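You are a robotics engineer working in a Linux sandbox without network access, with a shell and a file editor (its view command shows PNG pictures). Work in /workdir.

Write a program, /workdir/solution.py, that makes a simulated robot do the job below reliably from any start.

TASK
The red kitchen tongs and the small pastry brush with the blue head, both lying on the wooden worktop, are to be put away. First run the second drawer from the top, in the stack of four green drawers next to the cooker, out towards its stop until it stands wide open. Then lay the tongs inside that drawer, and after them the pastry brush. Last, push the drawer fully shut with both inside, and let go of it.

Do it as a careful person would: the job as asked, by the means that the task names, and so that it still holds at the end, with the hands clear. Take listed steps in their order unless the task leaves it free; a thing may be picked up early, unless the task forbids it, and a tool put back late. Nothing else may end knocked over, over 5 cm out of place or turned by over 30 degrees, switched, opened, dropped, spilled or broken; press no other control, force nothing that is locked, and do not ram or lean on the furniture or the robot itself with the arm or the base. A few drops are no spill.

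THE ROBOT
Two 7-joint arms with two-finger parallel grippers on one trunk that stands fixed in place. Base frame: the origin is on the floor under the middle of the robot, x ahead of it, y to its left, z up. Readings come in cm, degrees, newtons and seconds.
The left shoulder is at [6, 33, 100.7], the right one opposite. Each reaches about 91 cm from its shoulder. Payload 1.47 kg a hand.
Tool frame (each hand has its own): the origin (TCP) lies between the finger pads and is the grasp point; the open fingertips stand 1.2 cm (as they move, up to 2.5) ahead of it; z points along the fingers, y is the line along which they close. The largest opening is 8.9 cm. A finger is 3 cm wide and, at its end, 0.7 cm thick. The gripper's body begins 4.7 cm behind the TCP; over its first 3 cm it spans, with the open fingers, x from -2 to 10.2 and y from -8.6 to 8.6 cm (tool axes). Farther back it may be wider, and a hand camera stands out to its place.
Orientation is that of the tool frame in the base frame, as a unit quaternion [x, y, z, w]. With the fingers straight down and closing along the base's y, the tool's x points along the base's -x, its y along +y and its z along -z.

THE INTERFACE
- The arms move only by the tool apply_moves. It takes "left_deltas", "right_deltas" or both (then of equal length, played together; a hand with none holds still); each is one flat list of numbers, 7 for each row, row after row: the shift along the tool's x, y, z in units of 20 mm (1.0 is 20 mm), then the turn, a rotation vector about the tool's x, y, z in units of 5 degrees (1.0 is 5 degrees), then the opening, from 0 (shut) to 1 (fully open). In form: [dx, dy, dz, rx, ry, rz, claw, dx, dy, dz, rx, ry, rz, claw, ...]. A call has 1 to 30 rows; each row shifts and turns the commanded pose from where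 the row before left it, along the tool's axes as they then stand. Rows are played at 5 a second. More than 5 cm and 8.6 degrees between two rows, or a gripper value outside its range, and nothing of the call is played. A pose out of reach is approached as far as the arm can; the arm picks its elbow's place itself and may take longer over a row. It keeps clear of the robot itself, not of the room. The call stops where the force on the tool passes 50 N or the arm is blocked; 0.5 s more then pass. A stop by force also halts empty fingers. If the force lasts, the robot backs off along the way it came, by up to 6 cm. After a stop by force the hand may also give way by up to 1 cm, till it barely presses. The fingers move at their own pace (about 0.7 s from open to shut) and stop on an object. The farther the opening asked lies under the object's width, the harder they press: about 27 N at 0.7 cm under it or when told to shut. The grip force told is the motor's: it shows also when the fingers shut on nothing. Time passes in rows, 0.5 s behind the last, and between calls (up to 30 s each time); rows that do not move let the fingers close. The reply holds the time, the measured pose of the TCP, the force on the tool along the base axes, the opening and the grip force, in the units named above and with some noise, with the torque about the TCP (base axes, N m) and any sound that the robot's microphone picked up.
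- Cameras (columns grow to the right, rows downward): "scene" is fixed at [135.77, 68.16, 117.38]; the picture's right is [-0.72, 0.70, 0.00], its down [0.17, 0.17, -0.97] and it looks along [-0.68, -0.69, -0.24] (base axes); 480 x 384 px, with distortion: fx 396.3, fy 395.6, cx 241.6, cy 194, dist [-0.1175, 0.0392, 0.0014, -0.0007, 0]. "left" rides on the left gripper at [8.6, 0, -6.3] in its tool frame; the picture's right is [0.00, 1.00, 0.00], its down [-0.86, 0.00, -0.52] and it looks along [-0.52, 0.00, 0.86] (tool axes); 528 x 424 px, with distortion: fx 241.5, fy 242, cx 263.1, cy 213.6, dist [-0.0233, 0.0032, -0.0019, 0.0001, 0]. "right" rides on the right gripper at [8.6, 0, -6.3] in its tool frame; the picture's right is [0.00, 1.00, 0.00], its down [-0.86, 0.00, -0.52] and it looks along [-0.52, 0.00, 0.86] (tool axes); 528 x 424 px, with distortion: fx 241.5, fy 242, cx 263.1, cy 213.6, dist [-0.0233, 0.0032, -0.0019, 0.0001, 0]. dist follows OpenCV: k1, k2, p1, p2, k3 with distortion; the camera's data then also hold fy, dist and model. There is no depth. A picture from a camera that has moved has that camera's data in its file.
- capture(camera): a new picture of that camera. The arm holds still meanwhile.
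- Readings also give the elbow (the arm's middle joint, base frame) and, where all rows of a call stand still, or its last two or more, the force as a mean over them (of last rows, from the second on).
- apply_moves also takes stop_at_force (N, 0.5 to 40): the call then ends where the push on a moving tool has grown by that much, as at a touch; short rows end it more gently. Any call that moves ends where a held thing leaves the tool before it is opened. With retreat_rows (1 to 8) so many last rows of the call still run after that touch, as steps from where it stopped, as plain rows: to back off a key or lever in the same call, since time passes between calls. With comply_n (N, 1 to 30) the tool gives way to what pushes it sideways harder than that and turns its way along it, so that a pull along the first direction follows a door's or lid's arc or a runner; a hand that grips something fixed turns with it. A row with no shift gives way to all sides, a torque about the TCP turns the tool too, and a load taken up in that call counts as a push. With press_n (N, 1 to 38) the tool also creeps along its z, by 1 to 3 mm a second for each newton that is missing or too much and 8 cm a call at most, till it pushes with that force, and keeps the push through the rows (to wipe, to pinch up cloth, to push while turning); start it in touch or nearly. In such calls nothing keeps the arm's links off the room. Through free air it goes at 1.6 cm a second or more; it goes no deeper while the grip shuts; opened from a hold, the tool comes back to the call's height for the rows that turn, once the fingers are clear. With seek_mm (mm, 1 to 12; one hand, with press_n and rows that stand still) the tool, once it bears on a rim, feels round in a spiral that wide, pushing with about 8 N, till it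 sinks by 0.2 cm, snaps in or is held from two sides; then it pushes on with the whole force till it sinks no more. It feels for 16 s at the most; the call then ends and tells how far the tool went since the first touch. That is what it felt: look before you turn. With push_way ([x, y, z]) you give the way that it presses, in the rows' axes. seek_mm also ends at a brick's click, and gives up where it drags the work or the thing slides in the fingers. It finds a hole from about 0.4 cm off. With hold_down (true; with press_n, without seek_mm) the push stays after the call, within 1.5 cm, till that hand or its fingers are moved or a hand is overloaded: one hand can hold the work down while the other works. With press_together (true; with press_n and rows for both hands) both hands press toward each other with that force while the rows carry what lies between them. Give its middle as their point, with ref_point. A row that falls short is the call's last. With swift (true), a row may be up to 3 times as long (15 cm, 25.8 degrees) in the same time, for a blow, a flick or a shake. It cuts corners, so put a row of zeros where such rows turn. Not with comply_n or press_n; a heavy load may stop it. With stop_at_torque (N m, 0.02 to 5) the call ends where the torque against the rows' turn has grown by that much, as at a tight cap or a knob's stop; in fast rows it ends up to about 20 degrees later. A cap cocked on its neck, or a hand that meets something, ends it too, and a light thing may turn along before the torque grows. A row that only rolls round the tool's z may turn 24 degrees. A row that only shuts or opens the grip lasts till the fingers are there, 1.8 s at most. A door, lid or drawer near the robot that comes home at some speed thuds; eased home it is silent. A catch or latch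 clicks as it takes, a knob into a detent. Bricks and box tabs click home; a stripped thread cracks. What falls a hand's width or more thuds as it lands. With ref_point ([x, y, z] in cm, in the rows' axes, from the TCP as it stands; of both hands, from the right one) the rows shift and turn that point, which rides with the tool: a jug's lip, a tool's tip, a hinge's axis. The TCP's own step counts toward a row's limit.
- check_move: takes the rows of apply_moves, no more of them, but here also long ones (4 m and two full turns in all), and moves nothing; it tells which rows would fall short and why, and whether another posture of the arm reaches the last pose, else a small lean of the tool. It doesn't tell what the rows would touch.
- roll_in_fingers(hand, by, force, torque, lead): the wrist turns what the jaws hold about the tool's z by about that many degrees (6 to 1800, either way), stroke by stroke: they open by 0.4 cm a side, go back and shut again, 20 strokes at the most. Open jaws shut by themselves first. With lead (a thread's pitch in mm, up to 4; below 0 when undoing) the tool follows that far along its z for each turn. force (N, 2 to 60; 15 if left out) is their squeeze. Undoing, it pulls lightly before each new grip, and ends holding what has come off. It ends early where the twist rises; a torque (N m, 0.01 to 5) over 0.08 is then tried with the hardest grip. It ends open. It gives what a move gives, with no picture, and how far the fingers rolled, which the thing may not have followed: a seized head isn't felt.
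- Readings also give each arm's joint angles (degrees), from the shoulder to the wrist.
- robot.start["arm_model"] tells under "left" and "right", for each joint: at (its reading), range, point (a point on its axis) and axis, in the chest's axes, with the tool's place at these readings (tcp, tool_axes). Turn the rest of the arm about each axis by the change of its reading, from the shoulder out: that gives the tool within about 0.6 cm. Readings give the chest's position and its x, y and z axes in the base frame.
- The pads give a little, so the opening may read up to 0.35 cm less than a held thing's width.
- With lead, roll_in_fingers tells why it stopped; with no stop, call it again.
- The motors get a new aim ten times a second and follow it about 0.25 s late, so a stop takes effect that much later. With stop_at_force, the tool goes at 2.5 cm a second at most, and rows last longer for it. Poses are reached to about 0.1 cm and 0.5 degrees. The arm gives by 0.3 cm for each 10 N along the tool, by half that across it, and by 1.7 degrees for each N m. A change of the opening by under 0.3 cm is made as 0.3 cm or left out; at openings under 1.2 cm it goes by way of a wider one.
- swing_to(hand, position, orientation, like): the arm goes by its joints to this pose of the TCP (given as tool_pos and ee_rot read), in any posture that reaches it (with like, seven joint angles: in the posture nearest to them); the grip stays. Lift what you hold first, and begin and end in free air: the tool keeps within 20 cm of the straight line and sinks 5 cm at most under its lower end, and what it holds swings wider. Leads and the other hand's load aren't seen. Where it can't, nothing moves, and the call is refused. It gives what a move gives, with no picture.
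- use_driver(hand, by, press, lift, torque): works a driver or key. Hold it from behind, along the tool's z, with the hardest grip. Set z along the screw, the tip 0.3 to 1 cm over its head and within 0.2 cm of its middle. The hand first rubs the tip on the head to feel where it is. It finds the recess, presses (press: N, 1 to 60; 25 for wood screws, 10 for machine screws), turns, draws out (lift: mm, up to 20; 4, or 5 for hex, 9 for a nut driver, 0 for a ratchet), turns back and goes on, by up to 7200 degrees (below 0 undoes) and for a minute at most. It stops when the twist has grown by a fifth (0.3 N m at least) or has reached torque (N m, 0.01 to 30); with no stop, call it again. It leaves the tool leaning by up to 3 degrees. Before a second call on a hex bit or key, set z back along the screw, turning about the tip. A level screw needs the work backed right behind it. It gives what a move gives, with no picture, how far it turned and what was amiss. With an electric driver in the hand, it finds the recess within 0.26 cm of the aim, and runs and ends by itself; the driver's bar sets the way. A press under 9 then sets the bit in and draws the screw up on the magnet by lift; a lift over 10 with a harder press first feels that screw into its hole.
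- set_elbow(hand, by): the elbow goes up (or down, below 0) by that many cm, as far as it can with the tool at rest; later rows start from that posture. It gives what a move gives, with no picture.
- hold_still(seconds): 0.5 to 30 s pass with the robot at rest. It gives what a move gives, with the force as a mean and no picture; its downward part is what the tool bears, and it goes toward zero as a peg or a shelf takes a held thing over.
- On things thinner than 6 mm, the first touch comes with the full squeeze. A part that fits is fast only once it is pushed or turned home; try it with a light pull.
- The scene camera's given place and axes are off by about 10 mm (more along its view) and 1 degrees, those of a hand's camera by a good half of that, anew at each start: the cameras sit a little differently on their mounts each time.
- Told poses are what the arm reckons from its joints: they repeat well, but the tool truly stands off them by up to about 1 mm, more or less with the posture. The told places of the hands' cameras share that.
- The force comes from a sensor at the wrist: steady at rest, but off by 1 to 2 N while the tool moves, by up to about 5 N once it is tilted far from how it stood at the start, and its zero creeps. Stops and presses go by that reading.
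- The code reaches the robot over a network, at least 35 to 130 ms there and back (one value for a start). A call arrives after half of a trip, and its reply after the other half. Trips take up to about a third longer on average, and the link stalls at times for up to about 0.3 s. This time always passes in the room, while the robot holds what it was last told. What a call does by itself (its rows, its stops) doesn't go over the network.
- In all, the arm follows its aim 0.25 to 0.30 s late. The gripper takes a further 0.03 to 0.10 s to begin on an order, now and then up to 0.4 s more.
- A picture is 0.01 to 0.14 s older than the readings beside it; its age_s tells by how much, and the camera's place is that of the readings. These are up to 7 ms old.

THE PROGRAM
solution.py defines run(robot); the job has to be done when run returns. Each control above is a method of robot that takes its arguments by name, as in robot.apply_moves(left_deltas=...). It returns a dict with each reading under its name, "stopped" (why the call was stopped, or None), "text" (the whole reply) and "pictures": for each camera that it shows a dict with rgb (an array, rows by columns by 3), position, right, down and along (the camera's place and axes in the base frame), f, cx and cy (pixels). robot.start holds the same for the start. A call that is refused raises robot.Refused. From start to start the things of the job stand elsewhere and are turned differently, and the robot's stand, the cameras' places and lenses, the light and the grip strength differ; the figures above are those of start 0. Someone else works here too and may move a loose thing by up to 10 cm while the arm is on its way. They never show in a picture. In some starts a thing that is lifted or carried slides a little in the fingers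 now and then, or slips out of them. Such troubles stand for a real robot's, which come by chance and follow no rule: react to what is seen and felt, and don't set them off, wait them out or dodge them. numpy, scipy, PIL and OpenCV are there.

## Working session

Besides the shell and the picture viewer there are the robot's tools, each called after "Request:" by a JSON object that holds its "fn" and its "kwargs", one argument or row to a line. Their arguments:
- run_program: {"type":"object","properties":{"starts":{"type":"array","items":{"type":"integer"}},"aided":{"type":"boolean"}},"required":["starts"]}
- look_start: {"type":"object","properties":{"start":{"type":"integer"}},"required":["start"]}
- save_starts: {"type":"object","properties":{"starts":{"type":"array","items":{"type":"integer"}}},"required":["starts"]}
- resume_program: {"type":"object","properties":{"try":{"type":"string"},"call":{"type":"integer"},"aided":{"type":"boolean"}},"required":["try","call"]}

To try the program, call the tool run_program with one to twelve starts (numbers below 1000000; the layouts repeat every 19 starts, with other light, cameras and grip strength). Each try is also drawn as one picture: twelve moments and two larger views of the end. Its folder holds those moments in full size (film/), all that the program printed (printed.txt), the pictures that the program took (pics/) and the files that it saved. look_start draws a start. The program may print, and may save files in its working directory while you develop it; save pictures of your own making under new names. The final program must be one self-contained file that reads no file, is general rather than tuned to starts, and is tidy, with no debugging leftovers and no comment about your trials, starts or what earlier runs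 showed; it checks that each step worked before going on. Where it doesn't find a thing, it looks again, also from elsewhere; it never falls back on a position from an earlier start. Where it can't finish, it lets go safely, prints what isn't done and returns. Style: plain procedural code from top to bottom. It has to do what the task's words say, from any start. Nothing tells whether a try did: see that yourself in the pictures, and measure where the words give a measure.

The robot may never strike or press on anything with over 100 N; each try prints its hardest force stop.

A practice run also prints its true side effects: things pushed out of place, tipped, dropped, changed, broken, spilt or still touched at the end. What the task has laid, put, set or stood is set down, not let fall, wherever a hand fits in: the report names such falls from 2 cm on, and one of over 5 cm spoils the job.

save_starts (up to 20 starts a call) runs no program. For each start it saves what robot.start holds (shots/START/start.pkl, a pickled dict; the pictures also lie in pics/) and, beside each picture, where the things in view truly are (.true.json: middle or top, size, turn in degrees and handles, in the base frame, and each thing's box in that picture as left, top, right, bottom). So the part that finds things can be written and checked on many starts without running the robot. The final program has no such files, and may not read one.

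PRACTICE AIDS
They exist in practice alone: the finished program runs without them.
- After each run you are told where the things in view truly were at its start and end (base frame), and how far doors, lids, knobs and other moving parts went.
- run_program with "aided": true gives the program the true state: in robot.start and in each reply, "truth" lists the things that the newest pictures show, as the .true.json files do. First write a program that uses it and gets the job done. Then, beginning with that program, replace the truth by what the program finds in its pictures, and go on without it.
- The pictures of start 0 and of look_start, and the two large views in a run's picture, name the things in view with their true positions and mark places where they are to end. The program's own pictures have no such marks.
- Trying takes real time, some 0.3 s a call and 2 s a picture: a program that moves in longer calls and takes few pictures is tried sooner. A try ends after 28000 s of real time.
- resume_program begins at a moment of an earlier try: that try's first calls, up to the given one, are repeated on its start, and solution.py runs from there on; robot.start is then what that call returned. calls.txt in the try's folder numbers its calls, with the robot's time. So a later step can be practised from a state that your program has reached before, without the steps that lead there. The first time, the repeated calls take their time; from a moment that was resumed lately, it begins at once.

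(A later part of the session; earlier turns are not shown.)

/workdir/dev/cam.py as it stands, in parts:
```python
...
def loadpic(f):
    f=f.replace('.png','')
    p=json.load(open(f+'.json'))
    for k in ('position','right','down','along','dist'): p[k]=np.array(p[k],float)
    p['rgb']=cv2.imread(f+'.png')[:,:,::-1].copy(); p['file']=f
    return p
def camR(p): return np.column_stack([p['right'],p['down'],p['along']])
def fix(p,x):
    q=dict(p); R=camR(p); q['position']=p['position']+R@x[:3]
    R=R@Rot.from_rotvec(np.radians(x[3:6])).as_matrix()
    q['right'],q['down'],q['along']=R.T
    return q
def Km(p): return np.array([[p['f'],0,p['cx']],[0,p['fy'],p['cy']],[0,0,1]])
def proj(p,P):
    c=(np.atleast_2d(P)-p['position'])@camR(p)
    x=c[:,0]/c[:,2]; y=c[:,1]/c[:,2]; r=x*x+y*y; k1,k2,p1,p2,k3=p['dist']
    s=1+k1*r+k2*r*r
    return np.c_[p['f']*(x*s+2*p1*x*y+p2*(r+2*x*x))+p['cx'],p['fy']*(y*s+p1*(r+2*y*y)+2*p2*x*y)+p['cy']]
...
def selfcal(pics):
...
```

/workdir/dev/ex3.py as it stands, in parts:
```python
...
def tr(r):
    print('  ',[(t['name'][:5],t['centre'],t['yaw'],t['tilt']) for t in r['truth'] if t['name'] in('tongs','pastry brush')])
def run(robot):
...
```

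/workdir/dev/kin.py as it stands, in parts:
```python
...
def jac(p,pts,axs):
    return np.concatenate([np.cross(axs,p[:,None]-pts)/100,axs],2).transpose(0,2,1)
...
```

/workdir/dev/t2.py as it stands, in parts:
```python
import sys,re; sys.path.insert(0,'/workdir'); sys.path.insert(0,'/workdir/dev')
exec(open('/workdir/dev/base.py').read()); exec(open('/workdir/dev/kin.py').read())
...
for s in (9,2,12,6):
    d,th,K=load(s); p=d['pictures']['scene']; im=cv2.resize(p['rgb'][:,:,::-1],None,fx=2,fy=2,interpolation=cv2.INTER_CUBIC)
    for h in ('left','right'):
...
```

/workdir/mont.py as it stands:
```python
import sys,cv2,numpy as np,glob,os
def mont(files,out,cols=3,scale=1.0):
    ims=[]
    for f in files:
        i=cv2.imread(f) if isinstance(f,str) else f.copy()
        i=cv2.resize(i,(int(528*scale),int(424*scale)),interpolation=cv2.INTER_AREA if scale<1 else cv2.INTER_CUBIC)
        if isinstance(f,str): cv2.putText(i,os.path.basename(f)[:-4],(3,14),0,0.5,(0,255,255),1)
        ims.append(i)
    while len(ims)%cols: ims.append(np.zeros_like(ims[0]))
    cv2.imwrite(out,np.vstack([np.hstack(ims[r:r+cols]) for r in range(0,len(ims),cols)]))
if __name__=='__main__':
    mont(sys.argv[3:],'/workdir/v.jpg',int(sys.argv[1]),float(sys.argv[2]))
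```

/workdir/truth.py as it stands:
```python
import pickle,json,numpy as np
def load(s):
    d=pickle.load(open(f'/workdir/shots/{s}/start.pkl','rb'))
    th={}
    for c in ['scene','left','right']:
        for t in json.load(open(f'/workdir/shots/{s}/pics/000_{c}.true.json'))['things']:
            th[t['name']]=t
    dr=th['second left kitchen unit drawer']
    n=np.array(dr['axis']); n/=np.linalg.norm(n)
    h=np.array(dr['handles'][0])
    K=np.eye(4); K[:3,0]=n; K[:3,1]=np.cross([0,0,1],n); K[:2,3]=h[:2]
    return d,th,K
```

```bash
cd /workdir; sed -n '4,28p' runs/005_start8/printed.txt | sed 's/ q \[[^]]*\]//' | cut -c1-190;  python3 mont.py 4 0.8 $(ls runs/005_start8/pics/*right.png | grep -v 000_ | sed -n '1,3p;5,7p;9,14p')
```

```text
   like [ 26.93  37.08 -23.82  58.96  14.13  86.49  91.65]
   [('tongs', [69.5, -19.5, 88.3], -85.0, 2), ('pastr', [56.2, -34.0, 87.6], -32.0, 0)]
move err 0.08 0.11 right t 9.9 p [68.29, -23.33, 103.96] F [0.1, -0.1, 0.5] M [0.04, 0.04, -0.01] w 8.89 0.1 stop None
move err 0.12 0.12 right t 11.6 p [67.18, -11.42, 97.81] F [0.2, -0.1, 0.6] M [0.03, 0.05, -0.01] w 8.89 0.0 stop None
move err 0.13 0.29 right t 13.3 p [67.93, -18.44, 95.01] F [0.5, -0.2, 0.6] M [0.02, 0.09, 0.0] w 8.89 0.0 stop None
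move err 0.07 0.27 right t 16.3 p [67.85, -18.37, 89.84] F [0.4, 0.0, 0.7] M [0.0, 0.07, -0.01] w 8.89 0.0 stop None
zero right t 20.0 p [67.85, -18.38, 89.89] F [0.4, 0.0, 0.7] M [0.01, 0.06, -0.01] w 8.89 0.1 stop None
grip right t 21.2 p [67.85, -18.38, 89.89] F [0.3, 0.0, 0.8] M [0.0, 0.05, 0.0] w 5.28 0.1 stop None
grip right t 22.3 p [67.88, -18.35, 89.92] F [1.0, 0.2, 1.0] M [-0.01, 0.05, -0.01] w 4.55 1.3 stop None
grip right t 23.3 p [67.87, -18.36, 89.95] F [0.0, -0.3, 1.6] M [-0.02, 0.06, -0.02] w 3.63 2.1 stop None
grip right t 24.4 p [67.89, -18.36, 89.95] F [0.6, -0.3, 2.9] M [-0.02, -0.01, 0.01] w 2.73 3.2 stop None
grip right t 25.4 p [67.86, -18.37, 89.93] F [0.2, -0.2, 1.1] M [-0.01, 0.02, 0.01] w 1.87 3.3 stop None
grip right t 26.6 p [67.85, -18.36, 89.91] F [0.2, -0.1, 0.6] M [0.01, 0.03, 0.01] w 1.23 27.9 stop None
   [('tongs', [67.7, -19.6, 88.2], -93.0, 2), ('pastr', [56.2, -34.0, 87.6], -32.0, 0)]
move err 0.08 0.49 right t 28.6 p [67.87, -18.47, 95.9] F [0.3, 0.4, -0.6] M [-0.04, 0.05, -0.01] w 1.23 28.4 stop None
   [('tongs', [67.7, -19.5, 93.9], -92.0, 2), ('pastr', [56.2, -34.0, 87.6], -32.0, 0)]
load right t 32.4 p [67.87, -18.44, 95.9] F [0.4, 0.4, -0.7] M [-0.03, 0.06, -0.01] w 1.23 27.8 stop None
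move err 0.07 0.27 right t 34.0 p [74.91, -25.48, 95.84] F [0.2, 0.1, -0.9] M [0.0, 0.04, -0.01] w 1.23 28.0 stop None
   [('tongs', [74.8, -26.5, 93.9], -93.0, 2), ('pastr', [56.2, -34.0, 87.6], -32.0, 0)]
move err 2.27 0.28 right t 44.4 p [70.64, -30.15, 90.45] F [-0.5, 0.3, 0.9] M [0.01, 0.07, 0.06] w 1.23 27.6 stop stopped in row 15 (right hand): the force on the tool changed by as much as 
grip right t 45.6 p [70.71, -30.05, 90.44] F [0.5, 0.1, -0.2] M [-0.02, 0.08, 0.0] w 6.25 0.0 stop None
   [('tongs', [72.3, -31.1, 88.5], -85.0, 0), ('pastr', [56.2, -34.0, 87.6], -32.0, 0)]
move err 0.13 0.13 right t 47.3 p [69.19, -31.21, 101.9] F [0.0, -0.2, 0.4] M [0.04, 0.01, 0.01] w 6.25 0.0 stop None
   [('tongs', [72.3, -31.1, 88.5], -85.0, 0), ('pastr', [56.2, -34.0, 87.6], -32.0, 0)]
move err 0.18 0.24 right t 49.8 p [56.19, -33.88, 101.51] F [0.2, 0.2, 0.4] M [-0.03, 0.03, -0.01] w 8.84 0.0 stop None
```

View /workdir/v.jpg

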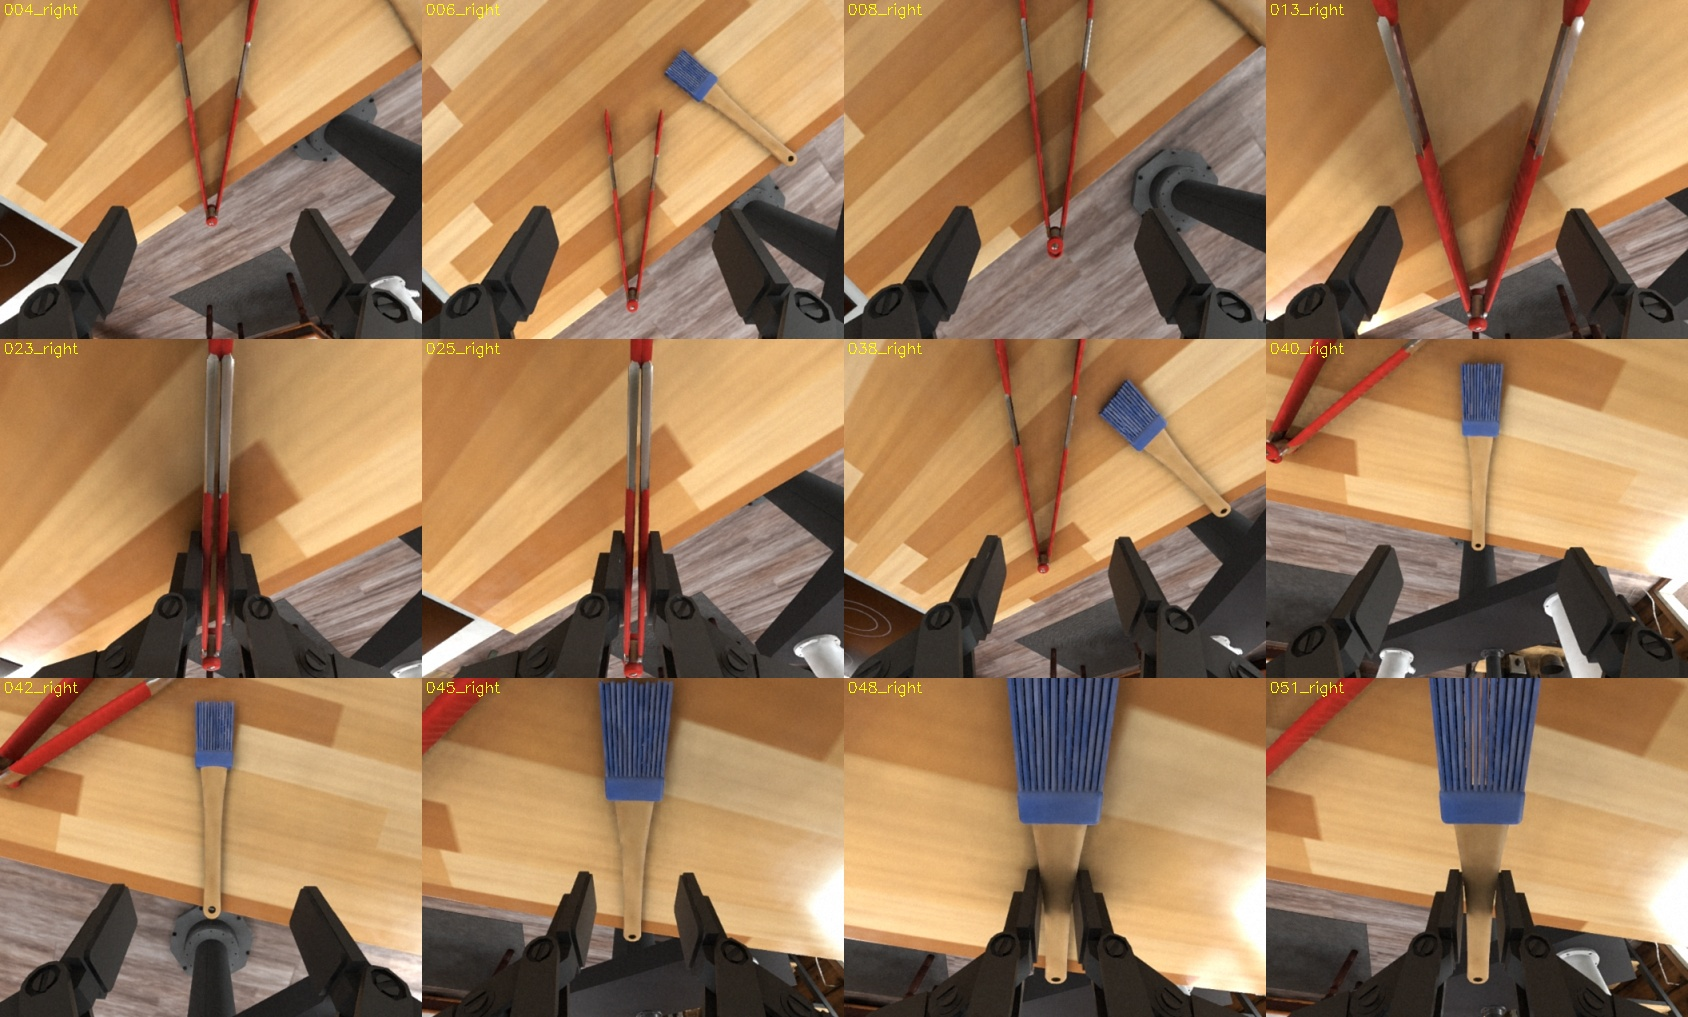

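```bash
cd /workdir; python3 - <<'E'
import sys; sys.path.insert(0,'dev')
from cam import *
from truth import load
def rect(p,o,yaw,z,xr=(-15,17),yr=(-6,6),s=36):
    a=np.array([np.cos(np.radians(yaw)),np.sin(np.radians(yaw)),0]); b=np.array([-a[1],a[0],0])
    X,Y=np.meshgrid(np.arange(xr[0]*s,xr[1]*s)/s,np.arange(yr[0]*s,yr[1]*s)/s)
    P=np.array([o[0],o[1],z])+X[...,None]*a+Y[...,None]*b
    uv=proj(p,P.reshape(-1,3)).reshape(*X.shape,2).astype(np.float32)
    im=cv2.remap(p['rgb'][:,:,::-1].copy(),uv[...,0],uv[...,1],cv2.INTER_CUBIC)
    for x in range(xr[0],xr[1]):
        for y in range(yr[0],yr[1]):
            cv2.circle(im,((x-xr[0])*s,(y-yr[0])*s),3 if x%5==0 and y%5==0 else 1,(0,255,0) if x or y else (255,0,255),-1)
    return im
Rr={os.path.basename(f)[:3]:loadpic(f) for f in sorted(glob.glob('runs/005_start8/pics/*right.png'))}
x=selfcal([Rr[k] for k in ('000','004','006','008','038','040','042')]); Rr={a:fix(p,x) for a,p in Rr.items()}
R2={os.path.basename(f)[:3]:loadpic(f) for f in sorted(glob.glob('runs/002_start12/pics/*right.png'))}
R2={a:fix(p,np.array([-0.15,-0.04,-0.04,0.18,-0.27,0.01])) for a,p in R2.items()}
ims=[rect(Rr['006'],[67.87,-18.39],-85,88.4),rect(R2['004'],[70.15,-16.87],-80,88.3),rect(Rr['042'],[56.2,-34],-32,88.0,yr=(-3,3))]
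cv2.imwrite('v.jpg',np.vstack(ims))
E
```

```text
selfcal [-0.22  0.49  0.47  0.04 -0.   -0.69] n 1119 med 0.6001051607520623 before 1.349046735378863
```

View /workdir/v.jpg

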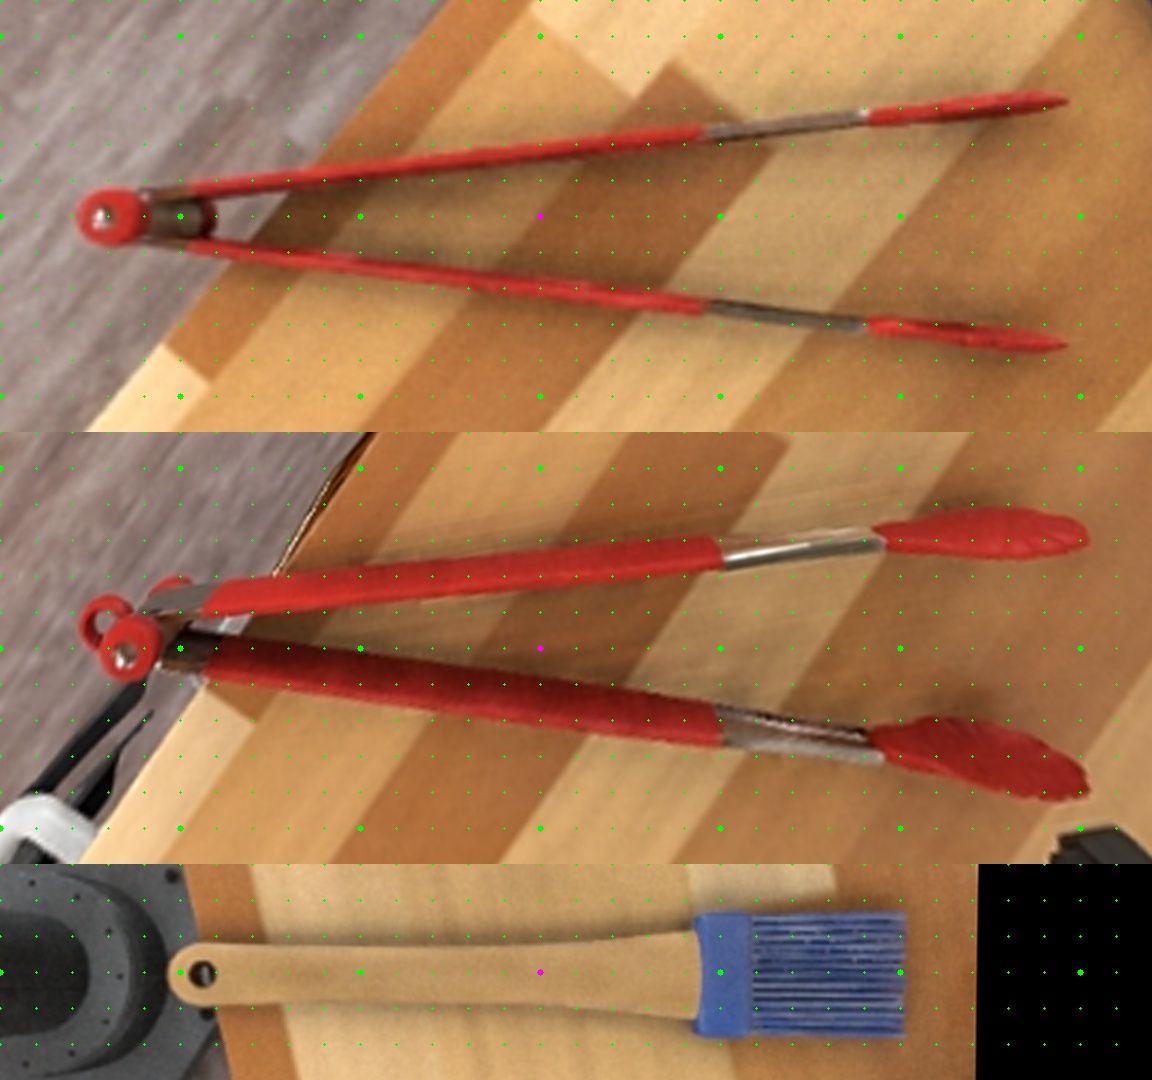

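Request:
{"fn": "save_starts", "kwargs": {
  "starts": [19,20,21,22,23,24,25,26,27,28,29,30,31,32,33,34,35,36,37]
}}

```text
shots/19: start.pkl, pics/000_scene.true.json, pics/000_right.true.json, pics/000_left.true.json
shots/20: start.pkl, pics/000_scene.true.json, pics/000_right.true.json, pics/000_left.true.json
shots/21: start.pkl, pics/000_scene.true.json, pics/000_right.true.json, pics/000_left.true.json
shots/22: start.pkl, pics/000_scene.true.json, pics/000_right.true.json, pics/000_left.true.json
shots/23: start.pkl, pics/000_scene.true.json, pics/000_right.true.json, pics/000_left.true.json
shots/24: start.pkl, pics/000_scene.true.json, pics/000_right.true.json, pics/000_left.true.json
shots/25: start.pkl, pics/000_scene.true.json, pics/000_right.true.json, pics/000_left.true.json
shots/26: start.pkl, pics/000_scene.true.json, pics/000_right.true.json, pics/000_left.true.json
shots/27: start.pkl, pics/000_scene.true.json, pics/000_right.true.json, pics/000_left.true.json
shots/28: start.pkl, pics/000_scene.true.json, pics/000_right.true.json, pics/000_left.true.json
shots/29: start.pkl, pics/000_scene.true.json, pics/000_right.true.json, pics/000_left.true.json
shots/30: start.pkl, pics/000_scene.true.json, pics/000_right.true.json, pics/000_left.true.json
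shots/31: start.pkl, pics/000_scene.true.json, pics/000_right.true.json, pics/000_left.true.json
shots/32: start.pkl, pics/000_scene.true.json, pics/000_right.true.json, pics/000_left.true.json
shots/33: start.pkl, pics/000_scene.true.json, pics/000_right.true.json, pics/000_left.true.json
shots/34: start.pkl, pics/000_scene.true.json, pics/000_right.true.json, pics/000_left.true.json
shots/35: start.pkl, pics/000_scene.true.json, pics/000_right.true.json, pics/000_left.true.json
shots/36: start.pkl, pics/000_scene.true.json, pics/000_right.true.json, pics/000_left.true.json
shots/37: start.pkl, pics/000_scene.true.json, pics/000_right.true.json, pics/000_left.true.json
```

```bash
cd /workdir; cat > dev/col.py <<'E'
import sys; sys.path.insert(0,'/workdir/dev'); sys.path.insert(0,'/workdir')
from cam import *
from truth import load
rng=np.random.default_rng(0)
W,H=800,700
can=np.full((H,2*W,3),255,np.uint8)
def put(f,col,o):
    for a,b in f:
        cv2.circle(can,(o+int((a+0.9)*W/3.0),int(H-(b+1.0)*H/2.6)),1,col,-1)
for s in range(38):
    d,th,K=load(s)
    for c in ('scene','left','right'):
        p=d['pictures'][c]; im=cv2.GaussianBlur(p['rgb'].astype(np.float32),(0,0),0.8)+4
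        L=np.log(im); ab=np.dstack([L[...,0]-L[...,1],L[...,1]-L[...,2]])
        def samp(P,n=40):
            z=(P-p['position'])@p['along']; uv=proj(p,P).round().astype(int)
            ok=(z>5)&(uv[:,0]>=0)&(uv[:,1]>=0)&(uv[:,0]<im.shape[1])&(uv[:,1]<im.shape[0])
            if c!='scene': ok&=(uv[:,1]<250)|(abs(uv[:,0]-264)<80)
            uv=uv[ok][:n]; return ab[uv[:,1],uv[:,0]]
        box=lambda lo,hi:rng.uniform(lo,hi,(400,3))@K[:3,:3].T+K[:3,3]
        o=0 if c=='scene' else W
        put(samp(box([-50,-18,87],[-3,45,87])),(0,140,255),o)
        if (p['position']-K[:3,3])@K[:3,0]>20: put(samp(box([-4,-15,20],[-4,15,72])),(0,160,0),o)
        put(samp(box([10,-60,0],[80,60,0])),(120,120,120),o)
        t=th['pastry brush']; a=np.array([np.cos(np.radians(t['yaw'])),np.sin(np.radians(t['yaw'])),0])
        put(samp(np.array(t['centre'])+7*a+rng.uniform(-1,1,(20,3))*[1,1,0.1]),(255,0,0),o)
        t=th['tongs']; a=np.array([np.cos(np.radians(t['yaw'])),np.sin(np.radians(t['yaw'])),0])
        put(samp(np.array(t['handles'][0])+rng.uniform(-8,5,(30,1))*a+rng.uniform(-1,1,(30,3))),(0,0,220),o)
for o in (0,W):
    for a in np.arange(-0.8,2.1,0.2): x=o+int((a+0.9)*W/3); cv2.line(can,(x,0),(x,H),(220,220,220)); cv2.putText(can,'%.1f'%a,(x-10,H-4),0,0.35,0)
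    for b in np.arange(-0.8,1.6,0.2): y=int(H-(b+1)*H/2.6); cv2.line(can,(o,y),(o+W,y),(220,220,220)); cv2.putText(can,'%.1f'%b,(o,y),0,0.35,0)
cv2.imwrite('/workdir/v.png',can)
for s in range(19):
    a,b=load(s),load(s+19)
    print(s,[ (np.array(a[1][n]['centre'])-b[1][n]['centre']).round(1).tolist()+[a[1][n].get('yaw',0)-b[1][n].get('yaw',0)] for n in ('tongs','pastry brush','second left kitchen unit drawer')],b[0]['pictures']['right']['f'],b[0]['pictures']['left']['f']) if s<6 else 0
E
python3 dev/col.py
```

```text
0 [[0.0, 0.0, 0.0, 0.0], [0.0, 0.0, 0.0, 0.0], [0.0, 0.0, 0.0, 0]] 241.5 241.5
1 [[0.0, 0.0, 0.0, 0.0], [0.0, 0.0, 0.0, 0.0], [0.0, 0.0, 0.0, 0]] 241.5 241.5
2 [[0.0, 0.0, 0.0, 0.0], [0.0, 0.0, 0.0, 0.0], [0.0, 0.0, 0.0, 0]] 241.5 241.5
3 [[0.0, 0.0, 0.0, 0.0], [0.0, 0.0, 0.0, 0.0], [0.0, 0.0, 0.0, 0]] 241.5 241.5
4 [[0.0, 0.0, 0.0, 0.0], [0.0, 0.0, 0.0, 0.0], [0.0, 0.0, 0.0, 0]] 241.5 241.5
5 [[0.0, 0.0, 0.0, 0.0], [0.0, 0.0, 0.0, 0.0], [0.0, 0.0, 0.0, 0]] 241.5 241.5
```

View /workdir/v.png

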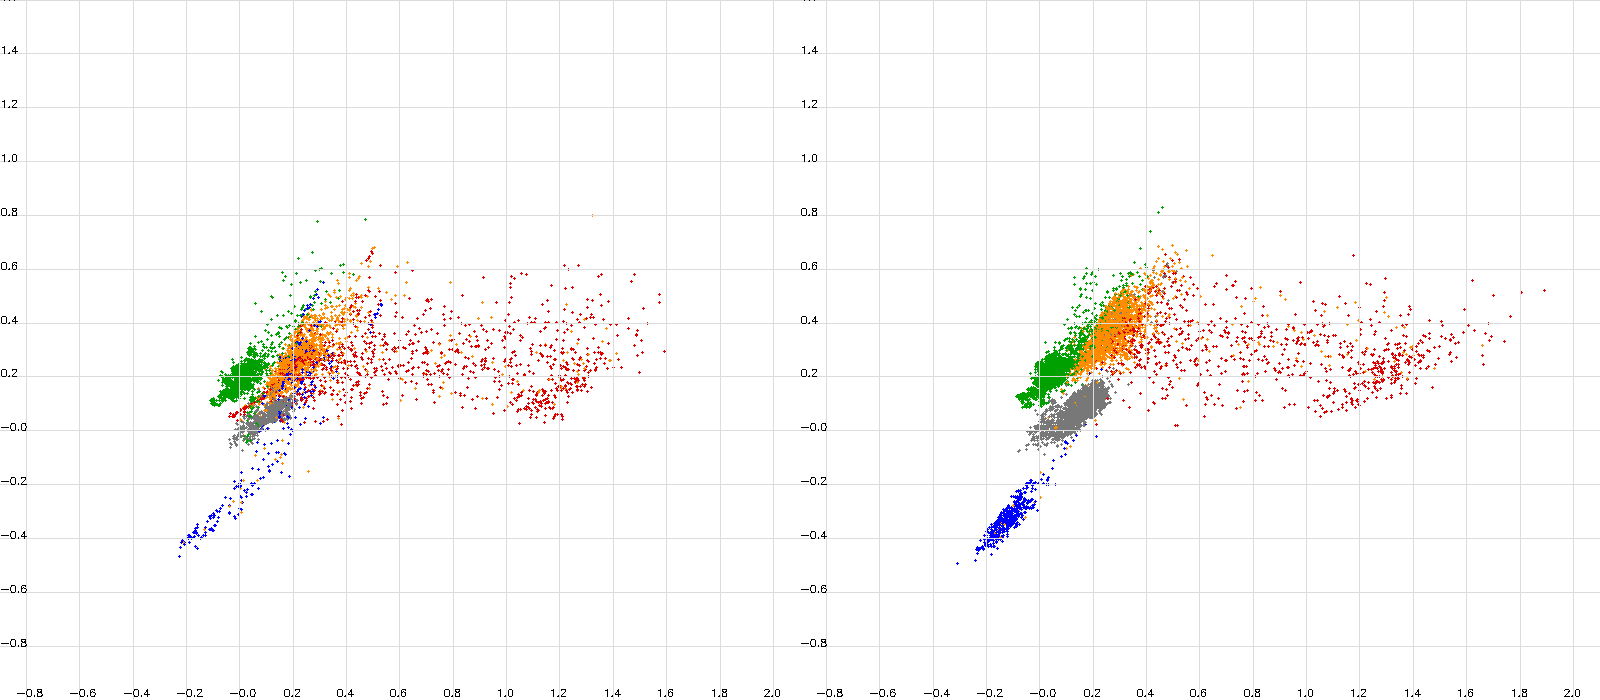

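```bash
cd /workdir; cat > dev/t4.py <<'E'
import sys; sys.path.insert(0,'/workdir/dev')
from cam import *
sift=cv2.SIFT_create(contrastThreshold=0.012,enable_precise_upscale=True)
def prep(p):
    g=cv2.cvtColor(p['rgb'],cv2.COLOR_RGB2GRAY)
    k,d=sift.detectAndCompute(g,None)
    n=cv2.undistortPoints(np.array([a.pt for a in k]).reshape(-1,1,2),Km(p),p['dist']).reshape(-1,2)
    n=np.c_[n,np.ones(len(n))]; p['n']=n/np.linalg.norm(n,axis=1,keepdims=True); p['d']=d; return p
def pair(a,b):
    m=[x for x,y in cv2.BFMatcher().knnMatch(a['d'],b['d'],k=2) if x.distance<0.75*y.distance]
    na=a['n'][[x.queryIdx for x in m]]; nb=b['n'][[x.trainIdx for x in m]]
    ok=np.linalg.norm(na-nb,axis=1)>0.02
    return a,b,na[ok],nb[ok]
def res1(x,pr):
    a,b,na,nb=pr; a,b=fix(a,x),fix(b,x); da,db=na@camR(a).T,nb@camR(b).T
    t=a['position']-b['position']; t/=np.linalg.norm(t); ca,cb=np.cross(t,da),np.cross(t,db)
    return 240*(ca*db).sum(1)/np.sqrt((ca**2).sum(1)+(cb**2).sum(1))
for run,h,names in [('005_start8','right',('000','004','006','008','038','040','042')),('002_start12','left',('000','017','019','021','024','026','028')),('004_start12','left',('000','003','008')),('002_start12','right',('000','002','004','007','009','012','014')),('004_start12','right',('000','038','040','042'))]:
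    P=[prep(loadpic(f'/workdir/runs/{run}/pics/{n}_{h}')) for n in names]
    prs=[]
    for i in range(1,len(P)):
        for j in range(i):
            pr=pair(P[i],P[j])
            if len(pr[2])==0: continue
            r=abs(res1(np.zeros(6),pr))<12
            if r.sum()>=8: prs.append((pr[0],pr[1],pr[2][r],pr[3][r]))
        if not prs: continue
        x=np.zeros(6)
        f=lambda x:np.concatenate([res1(x,p)*min(1,(40/len(p[2]))**.5) for p in prs]+[x*1.0])
        for fs in (3,1,0.4): r=least_squares(f,x,loss='cauchy',f_scale=fs); x=r.x
        print(run,h,names[i],x,len(prs),'sd',np.sqrt(np.diag(np.linalg.inv(r.jac.T@r.jac+1e-6*np.eye(6))))*0.5)
    print('   ',[(p[0]['file'][-9:-5],p[1]['file'][-9:-5],len(p[2]),float(np.median(abs(res1(x,p))).round(2))) for p in prs])
E
python3 dev/t4.py
```

```text
005_start8 right 004 [-0.04  0.02  0.01  0.34 -0.57 -0.09] 1 sd [0.38 0.46 0.49 0.23 0.32 0.46]
005_start8 right 006 [ 0.17  1.03  0.31 -0.   -0.07 -0.72] 3 sd [0.26 0.37 0.06 0.17 0.16 0.18]
005_start8 right 008 [-0.11  0.59  0.3   0.05 -0.06 -0.63] 6 sd [0.22 0.22 0.06 0.12 0.1  0.09]
005_start8 right 038 [-0.02  0.67  0.3   0.05 -0.09 -0.61] 9 sd [0.21 0.23 0.05 0.11 0.09 0.09]
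005_start8 right 040 [-0.14  0.55  0.28  0.07 -0.06 -0.65] 13 sd [0.05 0.07 0.05 0.06 0.05 0.07]
005_start8 right 042 [-0.18  0.57  0.3   0.05 -0.02 -0.67] 19 sd [0.04 0.06 0.07 0.04 0.03 0.06]
    [('004_', '000_', 17, 0.35), ('006_', '000_', 39, 0.19), ('006_', '004_', 99, 0.5), ('008_', '000_', 58, 0.18), ('008_', '004_', 70, 0.41), ('008_', '006_', 122, 0.16), ('038_', '004_', 57, 0.18), ('038_', '006_', 35, 6.06), ('038_', '008_', 10, 9.19), ('040_', '004_', 81, 0.16), ('040_', '006_', 29, 0.7), ('040_', '008_', 13, 0.33), ('040_', '038_', 65, 0.33), ('042_', '000_', 25, 0.29), ('042_', '004_', 31, 0.26), ('042_', '006_', 48, 0.15), ('042_', '008_', 75, 0.11), ('042_', '038_', 26, 0.55), ('042_', '040_', 46, 0.53)]
002_start12 left 017 [ 0.08 -0.06 -0.03 -0.46  1.18  0.07] 1 sd [0.35 0.45 0.48 0.19 0.34 0.51]
002_start12 left 019 [ 0.37 -0.02 -0.04 -0.47  0.99  0.13] 3 sd [0.46 0.37 0.46 0.11 0.34 0.53]
002_start12 left 021 [ 0.81  0.1   0.17 -0.44  0.7   0.24] 6 sd [0.28 0.24 0.15 0.1  0.11 0.15]
002_start12 left 024 [ 0.63  0.07  0.18 -0.42  0.77  0.28] 10 sd [0.14 0.14 0.11 0.06 0.07 0.11]
002_start12 left 026 [ 0.66  0.11  0.17 -0.41  0.78  0.22] 15 sd [0.06 0.1  0.08 0.05 0.04 0.07]
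002_start12 left 028 [ 0.6   0.16  0.16 -0.38  0.81  0.23] 21 sd [0.07 0.09 0.07 0.04 0.04 0.06]
    [('/017', '/000', 247, 0.12), ('/019', '/000', 182, 0.12), ('/019', '/017', 281, 0.13), ('/021', '/000', 54, 0.13), ('/021', '/017', 73, 0.22), ('/021', '/019', 109, 0.19), ('/024', '/000', 182, 0.14), ('/024', '/017', 121, 0.14), ('/024', '/019', 115, 0.14), ('/024', '/021', 54, 0.25), ('/026', '/000', 23, 0.43), ('/026', '/017', 20, 0.15), ('/026', '/019', 22, 0.2), ('/026', '/021', 34, 0.34), ('/026', '/024', 54, 0.33), ('/028', '/000', 13, 0.59), ('/028', '/017', 10, 0.19), ('/028', '/019', 11, 0.16), ('/028', '/021', 16, 0.29), ('/028', '/024', 30, 0.39), ('/028', '/026', 89, 0.38)]
004_start12 left 003 [-0.02  0.76 -0.06 -0.06  1.37 -0.08] 1 sd [0.47 0.32 0.52 0.19 0.31 0.53]
004_start12 left 008 [ 0.14  0.58 -0.07 -0.08  1.15 -0.31] 3 sd [0.42 0.28 0.52 0.12 0.17 0.36]
    [('/003', '/000', 68, 0.2), ('/008', '/000', 47, 0.23), ('/008', '/003', 75, 0.2)]
002_start12 right 002 [ 0.   -0.   -0.    0.07 -0.09  0.07] 1 sd [0.5  0.5  0.5  0.33 0.39 0.43]
002_start12 right 004 [-0.    0.   -0.    0.24 -0.13  0.07] 3 sd [0.5  0.5  0.5  0.18 0.36 0.42]
002_start12 right 007 [-0.    0.   -0.    0.28 -0.23 -0.01] 6 sd [0.5  0.5  0.5  0.11 0.18 0.26]
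002_start12 right 009 [ 0.    0.   -0.    0.3  -0.22 -0.03] 9 sd [0.5  0.5  0.5  0.1  0.1  0.12]
002_start12 right 012 [-0.06  0.01  0.01  0.25 -0.32 -0.2 ] 12 sd [0.51 0.5  0.5  0.09 0.1  0.14]
002_start12 right 014 [-0.15  0.    0.01  0.22 -0.27 -0.01] 18 sd [0.6  0.5  0.5  0.08 0.07 0.08]
    [('002_', '000_', 501, 0.14), ('004_', '000_', 220, 0.17), ('004_', '002_', 290, 0.17), ('007_', '000_', 182, 0.16), ('007_', '002_', 234, 0.16), ('007_', '004_', 286, 0.14), ('009_', '000_', 17, 5.77), ('009_', '002_', 15, 1.2), ('009_', '004_', 18, 4.04), ('012_', '000_', 8, 2.55), ('012_', '007_', 14, 3.5), ('012_', '009_', 32, 0.4), ('014_', '000_', 198, 0.18), ('014_', '002_', 206, 0.16), ('014_', '004_', 152, 0.07), ('014_', '007_', 151, 0.07), ('014_', '009_', 8, 2.17), ('014_', '012_', 12, 6.09)]
004_start12 right 038 [ 0.09 -0.01 -0.01  0.06 -0.07 -0.03] 1 sd [0.48 0.46 0.49 0.24 0.3  0.42]
004_start12 right 040 [-0.35  0.08  0.04  0.07 -0.13  0.19] 3 sd [0.13 0.33 0.45 0.12 0.12 0.15]
004_start12 right 042 [-0.35  0.08  0.04  0.07 -0.13  0.19] 3 sd [0.13 0.33 0.45 0.12 0.12 0.15]
    [('038_', '000_', 107, 0.15), ('040_', '000_', 101, 0.07), ('040_', '038_', 72, 0.16)]
```

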